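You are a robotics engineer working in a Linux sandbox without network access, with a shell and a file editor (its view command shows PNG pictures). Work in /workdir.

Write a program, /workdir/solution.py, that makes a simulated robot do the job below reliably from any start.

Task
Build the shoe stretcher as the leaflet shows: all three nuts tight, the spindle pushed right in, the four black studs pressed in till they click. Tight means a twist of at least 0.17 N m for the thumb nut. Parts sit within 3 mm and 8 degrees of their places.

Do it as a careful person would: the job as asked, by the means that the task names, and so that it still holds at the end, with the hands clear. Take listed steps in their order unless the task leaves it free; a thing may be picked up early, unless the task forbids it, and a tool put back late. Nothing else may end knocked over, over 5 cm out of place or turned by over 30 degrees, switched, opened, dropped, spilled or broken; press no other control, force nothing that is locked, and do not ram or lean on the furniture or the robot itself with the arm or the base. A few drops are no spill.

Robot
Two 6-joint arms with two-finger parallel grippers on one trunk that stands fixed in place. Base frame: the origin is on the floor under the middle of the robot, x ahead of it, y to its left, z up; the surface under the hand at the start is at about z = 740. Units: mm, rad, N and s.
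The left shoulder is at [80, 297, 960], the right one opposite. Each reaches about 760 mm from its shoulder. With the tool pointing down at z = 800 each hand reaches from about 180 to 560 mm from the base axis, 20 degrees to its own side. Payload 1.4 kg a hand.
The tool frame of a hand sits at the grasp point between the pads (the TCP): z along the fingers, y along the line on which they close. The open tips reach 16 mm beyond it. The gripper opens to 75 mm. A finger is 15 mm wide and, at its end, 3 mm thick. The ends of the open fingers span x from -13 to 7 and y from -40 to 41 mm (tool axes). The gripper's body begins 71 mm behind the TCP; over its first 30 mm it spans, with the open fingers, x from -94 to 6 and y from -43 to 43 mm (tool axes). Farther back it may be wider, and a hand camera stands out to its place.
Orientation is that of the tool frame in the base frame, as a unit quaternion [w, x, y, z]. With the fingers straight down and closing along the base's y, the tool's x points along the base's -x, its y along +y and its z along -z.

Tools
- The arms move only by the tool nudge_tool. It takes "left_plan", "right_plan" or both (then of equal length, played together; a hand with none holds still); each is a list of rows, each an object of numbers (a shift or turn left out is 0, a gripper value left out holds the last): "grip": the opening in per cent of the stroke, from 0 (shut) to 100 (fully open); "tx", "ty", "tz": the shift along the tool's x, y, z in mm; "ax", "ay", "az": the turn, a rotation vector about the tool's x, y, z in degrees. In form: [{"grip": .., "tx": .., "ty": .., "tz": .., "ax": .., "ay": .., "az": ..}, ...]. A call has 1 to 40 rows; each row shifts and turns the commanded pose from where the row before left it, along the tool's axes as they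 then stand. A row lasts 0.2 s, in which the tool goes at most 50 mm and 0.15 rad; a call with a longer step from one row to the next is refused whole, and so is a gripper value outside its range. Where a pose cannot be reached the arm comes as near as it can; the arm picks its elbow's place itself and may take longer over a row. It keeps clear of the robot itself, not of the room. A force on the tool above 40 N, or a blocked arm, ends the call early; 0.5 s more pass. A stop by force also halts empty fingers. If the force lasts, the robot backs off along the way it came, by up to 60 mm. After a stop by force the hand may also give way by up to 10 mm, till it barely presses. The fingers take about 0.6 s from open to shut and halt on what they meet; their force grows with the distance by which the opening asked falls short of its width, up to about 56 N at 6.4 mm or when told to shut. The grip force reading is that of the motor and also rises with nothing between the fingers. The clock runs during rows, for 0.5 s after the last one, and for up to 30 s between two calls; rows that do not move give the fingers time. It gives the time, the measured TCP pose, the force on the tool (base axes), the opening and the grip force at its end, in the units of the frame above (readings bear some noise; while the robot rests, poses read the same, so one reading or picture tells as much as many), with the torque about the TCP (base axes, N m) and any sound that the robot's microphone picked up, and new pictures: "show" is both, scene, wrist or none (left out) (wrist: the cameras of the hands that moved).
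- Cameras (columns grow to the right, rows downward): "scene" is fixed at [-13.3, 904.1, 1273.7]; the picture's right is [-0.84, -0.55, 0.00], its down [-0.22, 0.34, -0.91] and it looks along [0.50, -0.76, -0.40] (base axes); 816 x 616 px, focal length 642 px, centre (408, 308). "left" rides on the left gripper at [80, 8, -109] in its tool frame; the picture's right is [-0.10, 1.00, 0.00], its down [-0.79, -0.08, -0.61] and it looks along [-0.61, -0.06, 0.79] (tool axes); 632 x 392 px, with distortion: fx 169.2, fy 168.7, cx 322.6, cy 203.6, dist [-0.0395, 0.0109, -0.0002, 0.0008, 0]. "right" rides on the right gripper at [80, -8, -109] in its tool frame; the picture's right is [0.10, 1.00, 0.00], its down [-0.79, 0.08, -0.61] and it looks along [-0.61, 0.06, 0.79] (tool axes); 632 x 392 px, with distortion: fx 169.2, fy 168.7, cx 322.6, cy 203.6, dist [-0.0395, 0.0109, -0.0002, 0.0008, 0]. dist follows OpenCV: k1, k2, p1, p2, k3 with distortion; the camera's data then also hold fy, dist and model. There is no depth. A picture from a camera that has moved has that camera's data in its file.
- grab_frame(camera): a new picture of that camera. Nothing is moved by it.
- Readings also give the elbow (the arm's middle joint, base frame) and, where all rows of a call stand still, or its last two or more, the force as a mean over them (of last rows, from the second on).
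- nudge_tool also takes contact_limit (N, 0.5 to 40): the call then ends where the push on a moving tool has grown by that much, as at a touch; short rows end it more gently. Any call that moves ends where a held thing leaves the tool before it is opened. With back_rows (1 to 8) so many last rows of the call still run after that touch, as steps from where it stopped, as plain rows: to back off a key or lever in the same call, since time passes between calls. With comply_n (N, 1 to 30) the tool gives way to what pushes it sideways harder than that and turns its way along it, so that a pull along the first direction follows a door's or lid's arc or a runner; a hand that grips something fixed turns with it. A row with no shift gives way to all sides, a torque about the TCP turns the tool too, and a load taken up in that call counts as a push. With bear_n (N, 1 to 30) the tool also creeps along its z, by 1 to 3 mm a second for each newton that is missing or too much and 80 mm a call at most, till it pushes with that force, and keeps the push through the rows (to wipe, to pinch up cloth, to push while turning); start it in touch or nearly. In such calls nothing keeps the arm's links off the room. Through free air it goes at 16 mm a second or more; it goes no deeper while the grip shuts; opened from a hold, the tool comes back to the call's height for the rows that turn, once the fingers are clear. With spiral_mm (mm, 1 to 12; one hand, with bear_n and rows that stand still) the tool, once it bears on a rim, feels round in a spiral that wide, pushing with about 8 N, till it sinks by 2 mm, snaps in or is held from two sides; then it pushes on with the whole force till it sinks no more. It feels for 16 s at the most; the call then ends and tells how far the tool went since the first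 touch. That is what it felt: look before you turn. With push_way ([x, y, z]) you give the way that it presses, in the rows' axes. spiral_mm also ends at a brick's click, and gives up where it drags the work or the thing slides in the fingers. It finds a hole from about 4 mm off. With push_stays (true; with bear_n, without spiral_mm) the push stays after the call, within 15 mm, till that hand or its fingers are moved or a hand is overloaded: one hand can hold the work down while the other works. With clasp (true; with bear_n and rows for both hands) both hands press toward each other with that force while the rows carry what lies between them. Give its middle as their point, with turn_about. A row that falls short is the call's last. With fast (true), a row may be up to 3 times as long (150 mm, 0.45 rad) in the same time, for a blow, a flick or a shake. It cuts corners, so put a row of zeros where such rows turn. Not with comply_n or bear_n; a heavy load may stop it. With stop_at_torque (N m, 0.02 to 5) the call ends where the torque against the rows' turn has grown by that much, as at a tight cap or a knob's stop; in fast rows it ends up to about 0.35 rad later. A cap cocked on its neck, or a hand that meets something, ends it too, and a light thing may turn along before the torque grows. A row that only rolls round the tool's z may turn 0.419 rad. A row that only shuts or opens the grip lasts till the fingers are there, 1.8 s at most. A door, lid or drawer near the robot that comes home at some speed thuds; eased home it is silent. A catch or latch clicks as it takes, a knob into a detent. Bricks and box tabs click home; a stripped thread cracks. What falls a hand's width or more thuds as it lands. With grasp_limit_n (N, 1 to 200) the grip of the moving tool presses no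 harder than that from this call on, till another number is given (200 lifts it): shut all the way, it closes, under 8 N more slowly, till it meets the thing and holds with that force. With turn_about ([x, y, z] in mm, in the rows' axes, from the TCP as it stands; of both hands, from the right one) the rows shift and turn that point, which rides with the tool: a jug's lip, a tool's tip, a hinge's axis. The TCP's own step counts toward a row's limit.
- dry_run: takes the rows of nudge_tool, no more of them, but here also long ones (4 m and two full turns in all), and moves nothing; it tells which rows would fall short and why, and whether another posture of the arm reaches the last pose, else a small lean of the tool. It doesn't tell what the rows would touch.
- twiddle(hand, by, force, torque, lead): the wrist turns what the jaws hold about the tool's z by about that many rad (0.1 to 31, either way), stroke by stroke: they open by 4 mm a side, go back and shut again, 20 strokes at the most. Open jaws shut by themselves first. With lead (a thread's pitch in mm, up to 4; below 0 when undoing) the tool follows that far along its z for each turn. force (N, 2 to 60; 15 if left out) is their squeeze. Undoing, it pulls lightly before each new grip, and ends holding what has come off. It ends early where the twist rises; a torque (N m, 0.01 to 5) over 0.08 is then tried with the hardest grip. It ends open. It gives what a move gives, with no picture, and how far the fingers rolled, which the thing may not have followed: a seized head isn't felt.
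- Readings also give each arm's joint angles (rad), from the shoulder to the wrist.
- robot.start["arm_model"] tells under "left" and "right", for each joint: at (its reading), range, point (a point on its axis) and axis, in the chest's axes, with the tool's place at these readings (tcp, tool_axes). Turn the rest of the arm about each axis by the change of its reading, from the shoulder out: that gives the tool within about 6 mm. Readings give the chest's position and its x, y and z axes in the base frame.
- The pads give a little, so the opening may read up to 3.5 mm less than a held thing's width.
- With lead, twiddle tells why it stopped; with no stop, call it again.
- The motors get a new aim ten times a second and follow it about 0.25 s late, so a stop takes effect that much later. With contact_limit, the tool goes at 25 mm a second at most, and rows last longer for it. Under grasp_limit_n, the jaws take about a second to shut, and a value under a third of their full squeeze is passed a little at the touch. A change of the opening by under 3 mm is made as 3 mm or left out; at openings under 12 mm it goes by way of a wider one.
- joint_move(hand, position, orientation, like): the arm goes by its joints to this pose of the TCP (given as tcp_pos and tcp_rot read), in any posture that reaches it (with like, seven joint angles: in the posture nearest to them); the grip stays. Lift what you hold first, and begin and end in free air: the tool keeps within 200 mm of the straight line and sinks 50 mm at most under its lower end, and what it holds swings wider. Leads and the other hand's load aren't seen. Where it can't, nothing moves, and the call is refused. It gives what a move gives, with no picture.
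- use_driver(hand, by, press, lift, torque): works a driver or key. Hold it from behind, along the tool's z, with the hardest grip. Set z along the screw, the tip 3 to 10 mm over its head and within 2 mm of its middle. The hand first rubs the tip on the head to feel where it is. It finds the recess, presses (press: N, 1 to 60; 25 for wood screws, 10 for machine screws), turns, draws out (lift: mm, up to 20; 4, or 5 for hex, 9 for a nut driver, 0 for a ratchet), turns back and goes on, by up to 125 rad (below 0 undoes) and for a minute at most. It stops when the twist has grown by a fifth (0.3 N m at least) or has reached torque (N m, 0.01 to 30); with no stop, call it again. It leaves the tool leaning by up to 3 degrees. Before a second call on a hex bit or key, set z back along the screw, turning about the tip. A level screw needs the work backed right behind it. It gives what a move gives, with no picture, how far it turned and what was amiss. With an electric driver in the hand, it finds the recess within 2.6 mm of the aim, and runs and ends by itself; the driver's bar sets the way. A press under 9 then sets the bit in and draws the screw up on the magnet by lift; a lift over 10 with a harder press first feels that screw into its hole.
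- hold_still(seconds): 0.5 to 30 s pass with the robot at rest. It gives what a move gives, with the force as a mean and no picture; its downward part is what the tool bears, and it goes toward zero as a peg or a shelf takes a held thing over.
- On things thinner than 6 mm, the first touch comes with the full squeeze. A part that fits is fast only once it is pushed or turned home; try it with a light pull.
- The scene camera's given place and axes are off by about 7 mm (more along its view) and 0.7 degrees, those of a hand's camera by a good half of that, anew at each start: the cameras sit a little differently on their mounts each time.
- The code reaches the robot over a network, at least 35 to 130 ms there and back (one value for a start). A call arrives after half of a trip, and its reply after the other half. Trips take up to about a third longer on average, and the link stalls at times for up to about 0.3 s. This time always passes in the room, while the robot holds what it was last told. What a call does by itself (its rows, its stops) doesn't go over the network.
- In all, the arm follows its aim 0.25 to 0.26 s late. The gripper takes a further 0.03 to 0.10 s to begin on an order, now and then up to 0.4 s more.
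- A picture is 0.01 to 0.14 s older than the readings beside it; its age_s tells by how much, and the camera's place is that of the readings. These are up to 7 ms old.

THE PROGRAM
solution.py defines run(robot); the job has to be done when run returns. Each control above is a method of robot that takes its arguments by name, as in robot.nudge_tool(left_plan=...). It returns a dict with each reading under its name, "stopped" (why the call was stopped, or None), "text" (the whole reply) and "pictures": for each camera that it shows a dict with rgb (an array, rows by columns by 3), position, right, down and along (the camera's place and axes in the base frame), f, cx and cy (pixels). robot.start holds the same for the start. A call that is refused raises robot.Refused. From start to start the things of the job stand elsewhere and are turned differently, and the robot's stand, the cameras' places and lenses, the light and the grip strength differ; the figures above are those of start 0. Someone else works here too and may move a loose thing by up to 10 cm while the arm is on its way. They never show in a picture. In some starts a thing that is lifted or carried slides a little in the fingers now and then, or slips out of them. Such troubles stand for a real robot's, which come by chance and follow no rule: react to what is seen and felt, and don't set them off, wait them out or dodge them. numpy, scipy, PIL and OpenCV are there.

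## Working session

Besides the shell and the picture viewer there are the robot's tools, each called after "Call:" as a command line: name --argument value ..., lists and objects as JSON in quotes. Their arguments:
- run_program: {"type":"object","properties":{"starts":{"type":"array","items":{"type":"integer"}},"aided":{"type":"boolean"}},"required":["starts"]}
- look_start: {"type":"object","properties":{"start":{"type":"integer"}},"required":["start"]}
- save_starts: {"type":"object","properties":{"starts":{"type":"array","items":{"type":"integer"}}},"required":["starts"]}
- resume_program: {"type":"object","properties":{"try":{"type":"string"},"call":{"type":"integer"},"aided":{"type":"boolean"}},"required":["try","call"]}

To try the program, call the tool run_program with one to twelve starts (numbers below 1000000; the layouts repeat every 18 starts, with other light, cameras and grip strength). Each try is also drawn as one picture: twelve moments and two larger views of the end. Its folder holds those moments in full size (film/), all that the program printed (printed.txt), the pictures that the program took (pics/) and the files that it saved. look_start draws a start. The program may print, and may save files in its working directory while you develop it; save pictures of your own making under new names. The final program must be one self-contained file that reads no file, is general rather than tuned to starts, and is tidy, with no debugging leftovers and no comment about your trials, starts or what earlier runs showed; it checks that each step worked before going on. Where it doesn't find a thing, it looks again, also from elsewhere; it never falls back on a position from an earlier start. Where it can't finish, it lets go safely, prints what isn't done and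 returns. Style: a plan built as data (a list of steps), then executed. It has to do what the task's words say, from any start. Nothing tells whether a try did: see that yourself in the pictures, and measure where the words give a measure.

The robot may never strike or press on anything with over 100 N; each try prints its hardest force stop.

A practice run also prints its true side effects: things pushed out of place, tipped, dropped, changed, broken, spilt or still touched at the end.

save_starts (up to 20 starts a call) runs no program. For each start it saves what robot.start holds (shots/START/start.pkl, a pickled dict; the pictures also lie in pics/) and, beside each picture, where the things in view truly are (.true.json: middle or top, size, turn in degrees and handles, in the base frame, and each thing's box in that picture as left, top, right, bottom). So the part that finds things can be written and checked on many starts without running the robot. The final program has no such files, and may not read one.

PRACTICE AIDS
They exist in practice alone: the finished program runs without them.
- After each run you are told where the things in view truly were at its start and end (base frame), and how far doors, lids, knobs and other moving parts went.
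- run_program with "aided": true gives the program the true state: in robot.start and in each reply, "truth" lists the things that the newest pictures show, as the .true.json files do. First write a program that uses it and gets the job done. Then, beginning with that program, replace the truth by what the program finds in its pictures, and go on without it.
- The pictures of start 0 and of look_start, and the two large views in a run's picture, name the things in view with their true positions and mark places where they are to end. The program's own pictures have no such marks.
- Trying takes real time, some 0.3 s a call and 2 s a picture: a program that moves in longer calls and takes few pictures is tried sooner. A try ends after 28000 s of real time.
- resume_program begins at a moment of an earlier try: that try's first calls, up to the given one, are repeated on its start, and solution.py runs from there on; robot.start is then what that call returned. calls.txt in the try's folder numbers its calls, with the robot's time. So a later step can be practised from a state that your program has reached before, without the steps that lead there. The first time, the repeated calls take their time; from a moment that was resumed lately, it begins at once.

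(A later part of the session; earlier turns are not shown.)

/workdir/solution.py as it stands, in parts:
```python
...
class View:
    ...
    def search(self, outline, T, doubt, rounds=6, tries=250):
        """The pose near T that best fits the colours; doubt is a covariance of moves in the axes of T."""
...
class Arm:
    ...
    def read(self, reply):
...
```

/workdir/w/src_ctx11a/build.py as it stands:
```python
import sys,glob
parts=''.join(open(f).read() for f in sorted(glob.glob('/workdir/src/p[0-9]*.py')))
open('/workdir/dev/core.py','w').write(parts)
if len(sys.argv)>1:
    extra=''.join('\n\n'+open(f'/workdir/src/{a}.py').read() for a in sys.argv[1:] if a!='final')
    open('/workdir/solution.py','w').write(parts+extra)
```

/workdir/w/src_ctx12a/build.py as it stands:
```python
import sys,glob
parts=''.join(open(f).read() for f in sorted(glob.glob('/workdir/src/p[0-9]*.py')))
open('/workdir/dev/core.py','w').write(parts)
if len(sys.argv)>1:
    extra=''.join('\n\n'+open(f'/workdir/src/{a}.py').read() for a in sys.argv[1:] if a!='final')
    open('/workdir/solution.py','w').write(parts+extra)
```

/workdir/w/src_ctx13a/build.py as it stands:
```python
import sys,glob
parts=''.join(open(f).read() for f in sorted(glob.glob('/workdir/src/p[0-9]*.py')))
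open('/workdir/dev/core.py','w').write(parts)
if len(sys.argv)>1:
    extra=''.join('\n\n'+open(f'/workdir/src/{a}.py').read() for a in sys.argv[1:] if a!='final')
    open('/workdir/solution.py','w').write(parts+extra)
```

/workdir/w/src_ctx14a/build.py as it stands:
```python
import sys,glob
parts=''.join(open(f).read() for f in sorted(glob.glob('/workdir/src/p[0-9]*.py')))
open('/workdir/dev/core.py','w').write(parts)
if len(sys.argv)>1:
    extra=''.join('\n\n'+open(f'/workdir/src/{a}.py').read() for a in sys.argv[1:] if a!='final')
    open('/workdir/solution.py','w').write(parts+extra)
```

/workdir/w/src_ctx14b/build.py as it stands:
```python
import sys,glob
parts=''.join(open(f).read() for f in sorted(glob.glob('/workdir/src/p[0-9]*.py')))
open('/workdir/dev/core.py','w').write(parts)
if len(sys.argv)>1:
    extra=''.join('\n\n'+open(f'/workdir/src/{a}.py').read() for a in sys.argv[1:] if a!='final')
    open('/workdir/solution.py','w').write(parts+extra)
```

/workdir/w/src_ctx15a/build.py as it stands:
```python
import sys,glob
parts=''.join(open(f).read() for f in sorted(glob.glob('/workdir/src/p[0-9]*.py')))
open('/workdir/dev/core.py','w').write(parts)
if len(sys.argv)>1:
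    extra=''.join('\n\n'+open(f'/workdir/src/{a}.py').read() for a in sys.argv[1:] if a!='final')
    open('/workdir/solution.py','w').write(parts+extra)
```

View /workdir/runs/035_start174/film.png

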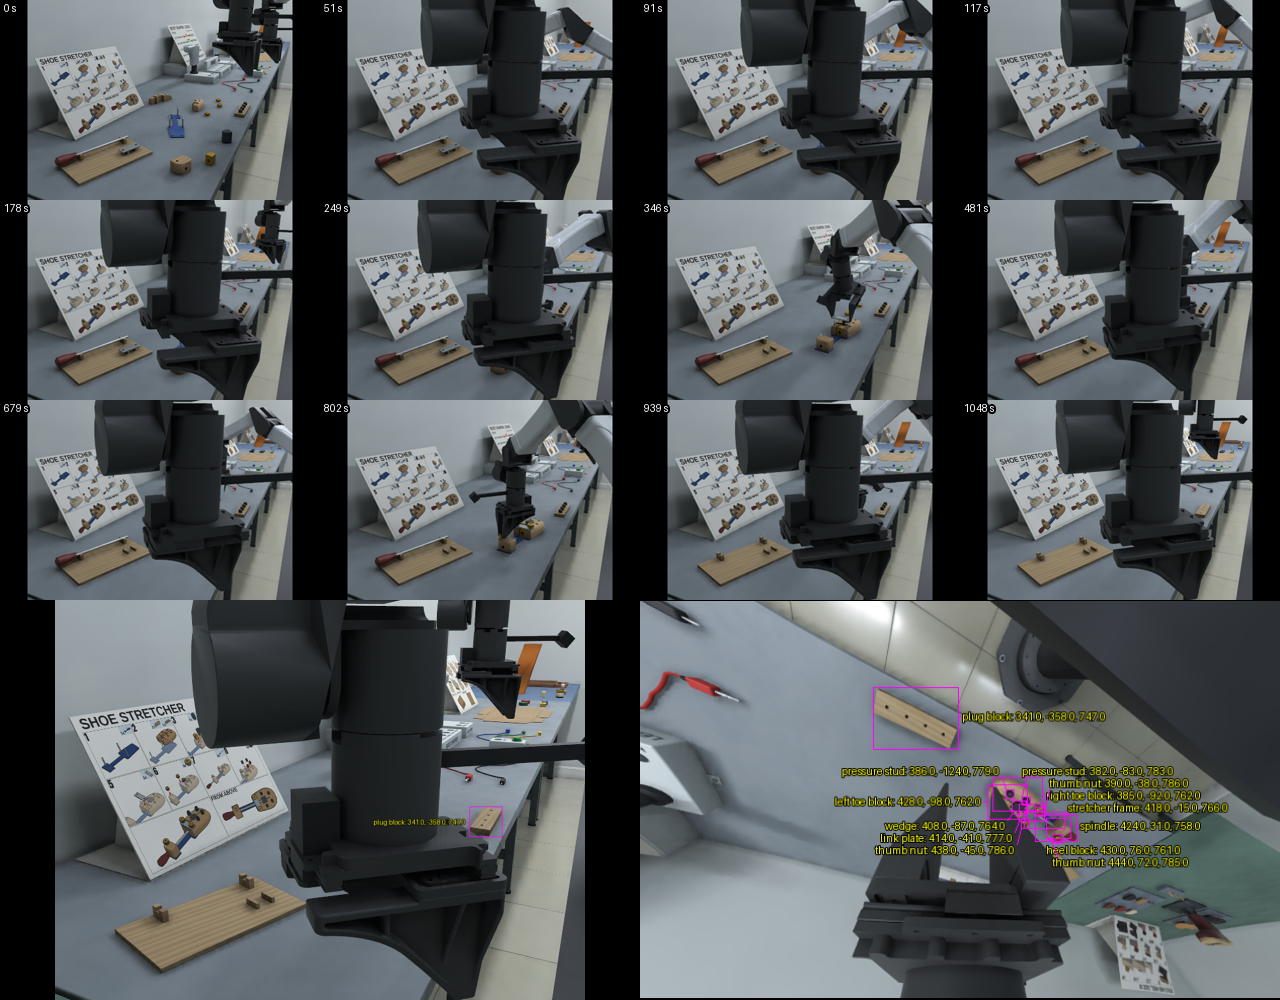

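```bash
cd /workdir/runs; for s in 163 166; do echo == $s; grep -n "heard" 035_start$s/trace.txt | cut -c1-170; done; echo; grep -h "heard" 035_*/trace.txt | sed 's/^#[0-9]* //' | cut -c1-90 | sort | uniq -c | sort -rn | head; grep -n "SETBACK\|LOST\|===" 035_start170/trace.txt | cut -c1-140
```

```text
== 163
340:#621 nudge_tool heard: snap
342:#622 nudge_tool heard: pop
348:#630 nudge_tool heard: snap
362:#650 nudge_tool heard: snap
378:#671 nudge_tool heard: snap
394:#692 nudge_tool heard: snap
== 166
313:#546 nudge_tool heard: snap
315:#547 nudge_tool heard: pop
318:#549 nudge_tool heard: snap
330:#566 nudge_tool heard: snap
346:#587 nudge_tool heard: snap
360:#606 nudge_tool heard: snap

     50 nudge_tool heard: snap
      2 nudge_tool heard: pop
1:=== #0 t0 cpu2 look over the table 0
8:=== #14 t35 cpu22 lay the frame 0
36:=== #63 t120 cpu31 fit the right toe block 0
63:=== #98 t180 cpu36 fit the left toe block 0
68:#106  LOST left toe [ 663. -190.  740.] y-66
99:=== #149 t274 cpu54 fit the wedge 0
127:=== #199 t358 cpu61 fit the bearing 0
149:=== #234 t416 cpu68 slide the bearing home 0
156:=== #243 t437 cpu72 fit the heel block 0
199:#295 SETBACK the heel did not go in
200:=== #295 t526 cpu78 fit the heel block 1
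212:=== #307 t540 cpu81 fit the link plate 0
226:=== #336 t583 cpu85 tighten the right nut 0
260:=== #409 t742 cpu100 tighten the left nut 0
303:#461 SETBACK the nut did not go in
304:=== #461 t834 cpu108 tighten the left nut 1
339:=== #531 t1007 cpu115 tighten the heel nut 0
379:=== #612 t1186 cpu133 push the spindle in 0
407:=== #655 t1266 cpu154 press the rear stud into the right toe block 0
421:=== #675 t1305 cpu162 press the rear stud into the left toe block 0
435:=== #694 t1337 cpu169 press the front stud into the right toe block 0
451:=== #715 t1369 cpu174 press the front stud into the left toe block 0
```

```bash
cd /workdir/runs; sed -n 156,212p 035_start170/trace.txt | cut -c1-150; sed -n 260,312p 035_start170/trace.txt | cut -c1-150
```

```text
=== #243 t437 cpu72 fit the heel block 0
#243 plan heel [420. 310. 740.] y120 left [417. 315. 770.] z[-0. -0. -1.] yaw-60 skew0 w49 o73
#246  look l heel:T0.84
#248  look l heel:T0.83
#250  grasped heel F[-0.  1.  1.] Mz0.03 w49.2 lag[-0.2  0.5 -0.8] off [ 1.1 -0.3  0.8]
#252  look l heel:T0.80 (dz0 tilt0/1)
#255  look l frame:T0.62 heel:T0.79 (dz-1 tilt0/0)
#256     F[0. 0. 1.] Mz-0.07 w49.2 lag[ 0.1 -0.7 -1.4] off [-0.7 -0.1 53.5] yaw91
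#257  look l frame:T0.62 heel:T0.79 (dz-1 tilt0/0)
#258     F[-0.  0. -0.] Mz-0.02 w49.2 lag[-0.3 -0.6 -1.7] off [-0.  -0.  39.7] yaw91
#259     F[-2.  2.  6.] Mz0.01 w49.2 lag[-0.2 -0.8 -9.3] off [-0.2 -0.1 32. ] yaw91
#260     F[-1.  0.  6.] Mz0.05 w49.2 lag[ 0.2 -0.8 -8.2] off [-0.4 -0.2 32.1] yaw91
#261     F[-1.  0.  6.] Mz0.08 w49.2 lag[-0.3 -1.1 -8.2] off [-0.4 -0.2 32.2] yaw91
#262     F[-2.  1.  3.] Mz0.06 w49.2 lag[-0.1 -1.1 -8.2] off [-0.   0.4 32.3] yaw90
#263     F[-0.  2.  4.] Mz0.02 w49.2 lag[ 0.1 -0.6 -8.1] off [-0.4 -0.2 32.4] yaw91
#264     F[-2.  2. -1.] Mz0.02 w49.2 lag[ 0.7 -0.5  4. ] off [ 0.1 -0.9 35.4] yaw91
#266  look l frame:T0.60 heel:T0.80 (dz-0 tilt1/0)
#267     F[-1.  1.  5.] Mz0.04 w49.2 lag[-0.3 -1.3 -7.8] off [ 0.1 -0.1 32.1] yaw91
#268     F[-2.  0.  5.] Mz0.06 w49.2 lag[ 0.7 -1.6 -8.2] off [-0.9 -0.1 32.2] yaw90
#269     F[-0.  0.  6.] Mz0.05 w49.2 lag[-0.4 -0.7 -7.6] off [-0.1 -0.3 31.8] yaw91
#270     F[-1.  1.  6.] Mz0.02 w49.2 lag[-0.4 -2.1 -8.3] off [-0.2  0.7 32. ] yaw91
#271     F[-1.  1.  6.] Mz0.05 w49.2 lag[-0.3 -0.8 -7.9] off [-0.5  0.7 31.9] yaw91
#272     F[-1.  1.  5.] Mz0.02 w49.2 lag[-0.8 -1.2 -8.3] off [ 0.3 -0.4 32.1] yaw90
#273     F[ 2. -1. -1.] Mz-0.04 w49.2 lag[ 0.2 -0.9  4.1] off [ 0.2 -0.7 34.8] yaw91
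#275  look l frame:T0.62 heel:T0.79 (dz-1 tilt1/0)
#276     F[-1.  1.  4.] Mz0.00 w49.2 lag[ 0.3 -1.8 -7.9] off [-0.1  0.4 31.9] yaw91
#277     F[0. 0. 6.] Mz0.05 w49.2 lag[-0.5 -1.1 -8.1] off [-0.7 -0.3 31.9] yaw92
#278     F[-0.  1.  4.] Mz0.02 w49.2 lag[-0.1 -2.2 -8. ] off [ 0.3 -0.5 31.8] yaw91
#279     F[-1.  1.  3.] Mz0.05 w49.2 lag[ 0.6 -1.6 -8.3] off [-0.8  0.2 32. ] yaw90
#280     F[0. 0. 5.] Mz0.03 w49.2 lag[-1.4 -1.4 -8.2] off [-0.   0.1 32.2] yaw91
#281     F[-1.  2.  5.] Mz0.02 w49.2 lag[-0.  -2.3 -8.1] off [ 0.2  0.5 32.1] yaw92
#282     F[ 1. -0. -0.] Mz0.00 w49.2 lag[ 0.9 -1.7  3.2] off [-0.1 -1.3 35.9] yaw91
#284  look l frame:T0.63 heel:T0.78 (dz-1 tilt1/0)
#285     F[0. 0. 7.] Mz0.06 w49.2 lag[-0.5 -1.2 -7.8] off [-0.9  0.2 31.8] yaw90
#286     F[0. 0. 5.] Mz0.03 w49.2 lag[-1.  -2.4 -8.1] off [ 0.1 -0.4 31.9] yaw90
#287     F[-2.  2.  6.] Mz0.01 w49.2 lag[ 0.3 -2.1 -8.2] off [-0.4  0.7 32. ] yaw92
#288     F[0. 0. 5.] Mz0.03 w49.2 lag[-1.5 -1.  -8.1] off [ 0.  0. 32.] yaw91
#289     F[-0.  1.  5.] Mz0.06 w49.2 lag[ 0.2 -2.7 -8. ] off [ 0.4 -0.6 31.9] yaw90
#290     F[-1.  2.  5.] Mz0.04 w49.2 lag[ 0.5 -1.1 -8.2] off [-0.5  0.1 32. ] yaw90
#291     F[ 2. -0. -1.] Mz0.01 w49.2 lag[ 0.3 -1.9  3.3] off [-0.4 -0.6 35.7] yaw91
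#293  look l frame:T0.62 heel:T0.80 (dz-1 tilt1/0)
#294     F[2. 1. 6.] Mz0.03 w49.2 lag[-1.  -1.6 -7.7] off [ 0.4 -0.7 31.7] yaw92
#295     F[-1.  1.  5.] Mz0.02 w49.2 lag[ 1.5 -2.  -8.1] off [ 0.4 -0.4 31.7] yaw91
#295 SETBACK the heel did not go in
=== #295 t526 cpu78 fit the heel block 1
#296     F[ 1.  1. -1.] Mz-0.01 w49.2 lag[ 1.8 -2.2  4.2] off [ 0.3 -0.9 54.2] yaw91
#298  look l frame:T0.67 heel:T0.80 (dz-0 tilt0/0)
#299     F[-1. -0.  0.] Mz0.00 w49.2 lag[ 0.   0.4 -1.9] off [ 0.2  0.  54. ] yaw91
#300  look l frame:T0.55 heel:T0.81 (dz-1 tilt0/1)
#301     F[-1. -1.  1.] Mz0.03 w49.2 lag[-0.2  0.5 -2. ] off [-0.6 -0.3 39.6] yaw91
#302     F[-0. -0. -0.] Mz0.05 w49.2 lag[-1.2  0.1 -1.8] off [-0.9  0.8 23.9] yaw91
#303     F[ 0. -0.  0.] Mz0.04 w49.2 lag[-1.4 -0.1 -1.7] off [-1.   0.9  8. ] yaw91
#304     F[-1.  0.  3.] Mz0.02 w49.2 lag[-1.   0.2 -5.5] off [-0.7  0.5 -1.1] yaw91
#307  look l frame:T0.62
#307  choose heel True 0.75 moved [ 0.1  0.3 -0.2 -0.5 -0.   0. ]
#307  left heel True [-0.5 -0.   0. ] frame [419.  70. 740.] y-89
=== #307 t540 cpu81 fit the link plate 0
=== #409 t742 cpu100 tighten the left nut 0
#409 plan nut [ 450. -308.  740.] y5 right [ 451. -309.  760.] z[-0.1  0.1 -1. ] yaw-55 skew0 w23 o47
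#413  look r nut:T0.99
   roughness 0.02
#415  look r nut:T0.93
#417  grasped nut F[-0.  1. -0.] Mz0.00 w21.5 lag[0.8 2.7 0.2] off [ 0.3 -1.7  1.8]
#419  look r nut:T0.71 (dz-1 tilt0/1)
#422  look r frame:T0.71 nut:T0.59 (dz-1 tilt0/0)
#423     F[3. 4. 0.] Mz-0.01 w21.5 lag[0.2 1.  2.7] off [ 1.2 -0.6 15.2] yaw151
#424  look r frame:T0.72 nut:T0.56 (dz-1 tilt1/0)
#425     F[-2. -1.  0.] Mz-0.02 w21.5 lag[ 0.5  0.4 -2. ] off [-0.1  0.3  9.6] yaw151
#426     F[-0. -2.  3.] Mz-0.01 w21.5 lag[-0.2 -0.9 -5.1] off [-1.8  1.3 10.2] yaw151
#427     F[-1.  1.  1.] Mz0.04 w21.5 lag[ 0.   0.1 -3.9] off [-0.  -0.1  9.7] yaw152
#428     F[1. 2. 5.] Mz0.01 w21.5 lag[-0.6 -1.6 -4.9] off [-1.4  1.5 10. ] yaw151
#429     F[-0.  1.  2.] Mz0.00 w21.5 lag[-1.2 -0.6 -4.7] off [-0.9  1.1 10.3] yaw152
#430     F[-2. -2. -2.] Mz0.03 w21.5 lag[1.5 1.5 6. ] off [ 2.3 -1.9 14.8] yaw152
#432  look r frame:T0.72 nut:T0.62 (dz-1 tilt1/0)
#433     F[0. 0. 2.] Mz0.02 w21.5 lag[ 1.   1.1 -4.7] off [ 2.3 -1.9 10.4] yaw152
#434     F[-3. -2.  3.] Mz0.04 w21.5 lag[-0.3 -1.3 -4.5] off [-1.5  1.4 10.3] yaw151
#435     F[3. 4. 2.] Mz-0.05 w21.5 lag[-1.1 -0.9 -4.4] off [-1.   0.3 10.2] yaw151
#436     F[ 3.  4. -0.] Mz-0.06 w21.5 lag[-0.6 -0.8 -2.9] off [0.6 0.7 8.6] yaw152
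#437     F[-1.  2.  3.] Mz0.00 w21.5 lag[-0.7 -1.1 -6.4] off [-1.5  0.6 10.4] yaw152
#438     F[0. 2. 2.] Mz0.03 w21.5 lag[ 1.2  0.4 -4.6] off [ 1.7 -2.9 10.6] yaw151
#439     F[-0. -1. -0.] Mz-0.01 w21.5 lag[2.  1.4 6. ] off [ 2.  -2.1 15.1] yaw151
#441  look r frame:T0.73 nut:T0.64 (dz-1 tilt0/0)
#442     F[-1.  1.  1.] Mz-0.01 w21.5 lag[ 0.8 -0.8 -3.7] off [-0.   0.5  9.7] yaw151
#443     F[2. 4. 1.] Mz-0.01 w21.5 lag[-0.5 -0.7 -5. ] off [-1.3  0.2 10.2] yaw152
#444     F[-1.  1.  4.] Mz0.00 w21.5 lag[ 1.   0.3 -4.6] off [ 2.2 -1.3 10.2] yaw152
#445     F[-0. -1.  2.] Mz0.06 w21.5 lag[ 1.4 -0.6 -4.1] off [-1.  -0.1  9.7] yaw151
#446     F[2. 2. 3.] Mz-0.02 w21.5 lag[ 0.6  1.7 -4.9] off [ 2.1 -1.4 10.2] yaw152
#447     F[1. 2. 2.] Mz0.00 w21.5 lag[-0.3 -1.2 -4.7] off [-0.4  1.9 10.4] yaw152
#448     F[ 0. -0. -1.] Mz0.01 w21.5 lag[1.2 1.9 5.5] off [ 2.4 -0.9 15.4] yaw152
#450  look r frame:T0.73 nut:T0.60 (dz-1 tilt0/0)
#451     F[-1. -1.  1.] Mz0.02 w21.5 lag[-0.4 -0.4 -4.1] off [-1.7  0.7 10. ] yaw151
#452     F[-2. -3.  2.] Mz0.02 w21.5 lag[ 1.6 -0.2 -4.3] off [ 1.  -2.6  9.7] yaw151
#453     F[ 0. -1.  2.] Mz0.00 w21.5 lag[ 0.4 -0.8 -5. ] off [-0.8  1.7 10.2] yaw152
#454     F[1. 2. 2.] Mz0.00 w21.5 lag[-0.4 -0.6 -4.2] off [-1.2 -0.3  9.9] yaw152
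#455     F[-1. -0.  1.] Mz0.00 w21.5 lag[ 0.2 -1.8 -4.3] off [0.2 0.4 9.6] yaw151
#456     F[0. 0. 2.] Mz0.01 w21.5 lag[-0.5 -1.2 -5.1] off [-1.7  1.7 10.2] yaw151
#457     F[ 1.  1. -1.] Mz-0.03 w21.5 lag[0.7 0.5 5.3] off [ 1.6 -0.7 15.4] yaw151
#459  look r frame:T0.73 nut:T0.65 (dz-2 tilt0/0)
#460     F[0. 1. 2.] Mz-0.02 w21.5 lag[ 0.9  0.5 -4.2] off [ 1.9 -2.5 10. ] yaw153
#461     F[2. 1. 2.] Mz0.01 w21.5 lag[ 0.3 -1.4 -4.7] off [-0.1  1.6 10.1] yaw152
#461 SETBACK the nut did not go in
=== #461 t834 cpu108 tighten the left nut 1
#462     F[-1. -0. -1.] Mz0.00 w21.5 lag[1.8 0.6 5.4] off [ 1.8 -0.3 35.1] yaw152
#464  look r frame:T0.73 nut:T0.57 (dz-2 tilt0/1)
#465     F[ 0. -0. -0.] Mz0.01 w21.5 lag[-0.1  0.1 -1.6] off [ 0.  -0.1 19.6] yaw152
#466  look r frame:T0.73 nut:T0.65 (dz-2 tilt0/1)
#467     F[0. 0. 2.] Mz0.02 w21.5 lag[-0.5  0.5 -6.4] off [ 0.1 -0.1 10.1] yaw151
#468     F[0. 2. 3.] Mz0.02 w21.5 lag[ 0.6  1.8 -8.4] off [ 1.3 -0.9 10.3] yaw152
#469     F[-0. -0. -0.] Mz-0.01 w21.5 lag[-0.1  0.3 -2.5] off [-0.5 -0.5  4.5] yaw152
#470     F[-4. -5.  2.] Mz0.00 w21.5 lag[ 0.7 -0.5 -4.1] off [-1.3 -0.8  3.8] yaw152
```

```bash
cd /workdir/runs; sed -n 330,352p 035_start163/trace.txt | cut -c1-150; echo; sed -n 304,322p 035_start166/trace.txt | cut -c1-150
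```

```text
#606  look r rack:T0.82 stud:T0.96
#608  look r stud:T0.92
#610  grasped stud F[-0.  0.  2.] Mz-0.02 w14.4 lag[ 0.9 -0.2  0.9] off [ 0.1 -0.5  2.3]
#612  look r stud:T0.81 (dz-1 tilt0/1)
#615  look r frame:T0.77 stud:T0.89 (dz-2 tilt0/2)
#616     F[ 1.  0. -0.] Mz-0.01 w14.4 lag[-2.1 -1.3 -1.3] off [-1.4  2.2 13.2] yaw79
#617  look r frame:T0.76 stud:T0.85 (dz-1 tilt0/2)
#618     F[1. 2. 5.] Mz-0.01 w14.4 lag[-3.  -1.3 -7.1] off [-0.8  1.4  5.1] yaw79
#619     F[-0.  0.  1.] Mz-0.04 w14.4 lag[-1.6 -1.  -2.2] off [-0.5 -0.2  0.3] yaw79
#620     F[ 0.  1. 19.] Mz0.00 w14.4 lag[ -6.6   1.3 -26.3] off [-1.3 -1.  -0.9] yaw79
#621 nudge_tool heard: snap
#621     F[ 0.  0. 25.] Mz0.12 w14.4 lag[ -8.2   1.6 -34.2] off [-1.7 -1.4 -1.5] yaw79
#622 nudge_tool heard: pop
#622     F[ 1.  0. -1.] Mz0.00 w14.4 lag[-1.9 -0.8 -4.8] off [-0.6 -0.2  0.5] yaw79
#623  look r frame:T0.74 stud:T0.90 (dz-1 tilt0/1)
#625  left stud False [-0. -0.  0.] frame [293.   3. 740.] y-86
#628  look r frame:T0.78
#629   tip [-1.9  0.2  2. ] F[-1.  1.  7.] Mz-0.05 w0.0 lag[  0.2  -1.7 -11.1]
#630 nudge_tool heard: snap
#632  tapped stud True
=== #632 t1094 cpu125 press the rear stud into the left toe block 0
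#632 plan stud [ 253. -338.  748.] y95 right [ 253. -338.  773.] z[ 0.  0. -1.] yaw-85 skew0 w16 o40
#635  look r rack:T0.85 stud:T0.97

#529 plan stud [ 295. -223.  748.] y86 right [ 295. -223.  773.] z[-0. -0. -1.] yaw86 skew0 w16 o40
#533  look r rack:T0.93 stud:T0.95
#535  look r stud:T0.95
#537  grasped stud F[-0.  0.  0.] Mz0.03 w14.4 lag[-1.5 -0.4  1. ] off [ 0.5 -0.2  2.5]
#539  look r stud:T0.88 (dz-1 tilt1/1)
#542  look r frame:T0.71 stud:T0.89 (dz-1 tilt0/0)
#543     F[-0. -1.  0.] Mz0.02 w14.4 lag[-1.5  1.  -2.1] off [ 0.8  1.4 14.1] yaw-46
#544  look r frame:T0.72 stud:T0.80 (dz-1 tilt0/0)
#545     F[ 0. -1.  4.] Mz0.00 w14.4 lag[-1.4  0.2 -3.3] off [-0.7  0.1  0.6] yaw-46
#546 nudge_tool heard: snap
#546     F[-1. -2. 16.] Mz0.05 w14.4 lag[-14.4 -27.  -29.8] off [ 1.4  0.6 -1.6] yaw-45
#547 nudge_tool heard: pop
#547     F[-1. -0.  3.] Mz0.01 w14.4 lag[-2.5 -2.1 -5. ] off [ 0.1  0.3 -0.1] yaw-45
#548  look r frame:T0.71 stud:T0.84 (dz-1 tilt0/1)
#549 nudge_tool heard: snap
#550  left stud True [-0.  0. -0.] frame [311.   5. 740.] y-91
=== #550 t965 cpu118 press the rear stud into the left toe block 0
#550 plan stud [ 292. -260.  748.] y86 right [ 292. -260.  773.] z[-0. -0. -1.] yaw86 skew0 w16 o40
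#553  look r rack:T0.91 stud:T0.94
```

```bash
cd /workdir/src; cp -r /workdir/src /workdir/w/src_ctx16a; python build.py final; cd ..; wc solution.py; awk 'length>130' solution.py | wc -l; awk 'length>125' solution.py | wc -l; grep -n "#" solution.py | cut -c1-140; grep -n "print(\|open(\|pickle\|import \|truth" solution.py | cut -c1-150; sed -n 1,112p solution.py
```

```text
  2457  15534 127703 solution.py
0
0
30:# ---------------------------------------------------------------- poses
114:# ---------------------------------------------------------------- shapes
390:# ---------------------------------------------------------------- arm geometry
438:# ---------------------------------------------------------------- pictures
763:# ---------------------------------------------------------------- what is known
1132:# ---------------------------------------------------------------- the table as a map
1196:# ---------------------------------------------------------------- planning
1466:# ---------------------------------------------------------------- moving
1628:# ---------------------------------------------------------------- the bench
2019:# ---------------------------------------------------------------- building
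2396:# ---------------------------------------------------------------- the plan
8:import contextlib
9:import copy
10:import itertools
11:import re
12:from dataclasses import dataclass
13:from functools import cached_property, partial
15:import cv2
16:import numpy as np
17:from scipy.interpolate import PchipInterpolator
18:from scipy.spatial import ConvexHull, HalfspaceIntersection
19:from scipy.spatial.transform import Rotation
1932:                print(f"While withdrawing: {trouble}.")
2444:            print(f"Done: {name}.")
2447:            print(f"Setback ({name}): {trouble}.")
2455:            print("Not done:", "; ".join(name for name, *_ in PLAN[number:]))
"""Builds the shoe stretcher.

The wrist cameras find the parts by fitting outline models to their pictures. The same fits
calibrate the arms and show how a part lies in the fingers. PLAN, at the end of the file, lists
the steps of the leaflet; each step is carried out, checked and, if need be, repeated.
Units are mm and rad; a pose is a 4x4 matrix.
"""
import contextlib
import copy
import itertools
import re
from dataclasses import dataclass
from functools import cached_property, partial

import cv2
import numpy as np
from scipy.interpolate import PchipInterpolator
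from scipy.spatial import ConvexHull, HalfspaceIntersection
from scipy.spatial.transform import Rotation

TABLE = 740.0
DEG = np.pi / 180
X, Y, Z = np.eye(3)


class Trouble(Exception):
    """A step did not go as intended and has to be begun again."""


# ---------------------------------------------------------------- poses

def unit(v):
    v = np.asarray(v, float)
    return v / np.maximum(np.linalg.norm(v, axis=-1, keepdims=True), 1e-12)


def norm(v):
    return np.linalg.norm(v, axis=-1)


def pose(place=(0, 0, 0), turn=None):
    """The pose at a place, turned by a rotation vector or matrix."""
    T = np.eye(4)
    T[:3, 3] = place
    if turn is not None:
        turn = np.asarray(turn, float)
        T[:3, :3] = turn if turn.ndim == 2 else cv2.Rodrigues(turn)[0]
    return T


def shift(x=0.0, y=0.0, z=0.0):
    return pose((x, y, z))


def spin(axis, degrees, about=(0, 0, 0)):
    """A turn about an axis through a point."""
    T = pose(turn=np.asarray(axis) * degrees * DEG)
    T[:3, 3] = about - T[:3, :3] @ about
    return T


def flat(x, y, yaw=0.0, z=TABLE):
    return pose((x, y, z), Z * yaw * DEG)


def inverse(T):
    return pose(-T[:3, :3].T @ T[:3, 3], T[:3, :3].T)


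def carry(T, points):
    return np.asarray(points, float) @ T[:3, :3].T + T[:3, 3]


def turn_of(T):
    return Rotation.from_matrix(T[:3, :3]).as_rotvec()


def yaw_of(T):
    return np.arctan2(T[1, 0], T[0, 0]) / DEG


def gap_between(A, B):
    """Distance in mm and angle in degrees between two poses."""
    return norm(A[:3, 3] - B[:3, 3]), norm(turn_of(inverse(A) @ B)) / DEG


def blend(A, B, share):
    T = A @ pose(turn=turn_of(inverse(A) @ B) * share)
    T[:3, 3] = A[:3, 3] + (B[:3, 3] - A[:3, 3]) * share
    return T


def nudge(move):
    """The pose of a small move, given as (turn, shift)."""
    return pose(move[3:], move[:3])


def move_of(T):
    return np.r_[turn_of(T), T[:3, 3]]


def scatter(degrees, mm):
    """The covariance of a small move; each spread is one number or one for each axis."""
    return np.diag(np.r_[np.ones(3) * degrees * DEG, np.ones(3) * mm] ** 2)


def twist_map(T):
    """Maps a small (turn, shift) in the axes of T to one about the base origin."""
    M = np.kron(np.eye(2), T[:3, :3])
    M[3:, :3] = np.cross(T[:3, 3], T[:3, :3].T).T
    return M
```

```bash
cd /workdir; python - <<'E'
import ast,re,collections
s=open('solution.py').read(); t=ast.parse(s)
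words=collections.Counter(re.findall(r'[A-Za-z_]\w*',s))
names=set()
for n in ast.walk(t):
    if isinstance(n,(ast.FunctionDef,ast.ClassDef)): names.add(n.name)
    if isinstance(n,ast.Name) and isinstance(n.ctx,ast.Store): names.add(n.id)
    if isinstance(n,ast.Attribute) and isinstance(n.ctx,ast.Store): names.add(n.attr)
    if isinstance(n,ast.arg): names.add(n.arg)
print([n for n in names if words[n]<2])
for n in ast.walk(t):
    if isinstance(n,(ast.FunctionDef,ast.ClassDef)) and (d:=ast.get_docstring(n)) and re.search(r'\b(start \d|trial|run \d|earlier|tried|test)',d): print(n.name,d)
E
cp solution.py w/final_v2.py
```

```text
['run']
insert Lowers a part onto its seat. Where it lands on a rim, it is raised and tried again.
feed Pushes the spindle along its bore to these distances from home; True if it got to all of them.
Where its tip catches, it is drawn back and tried a little aside, unless the frame has been pushed too far.
```

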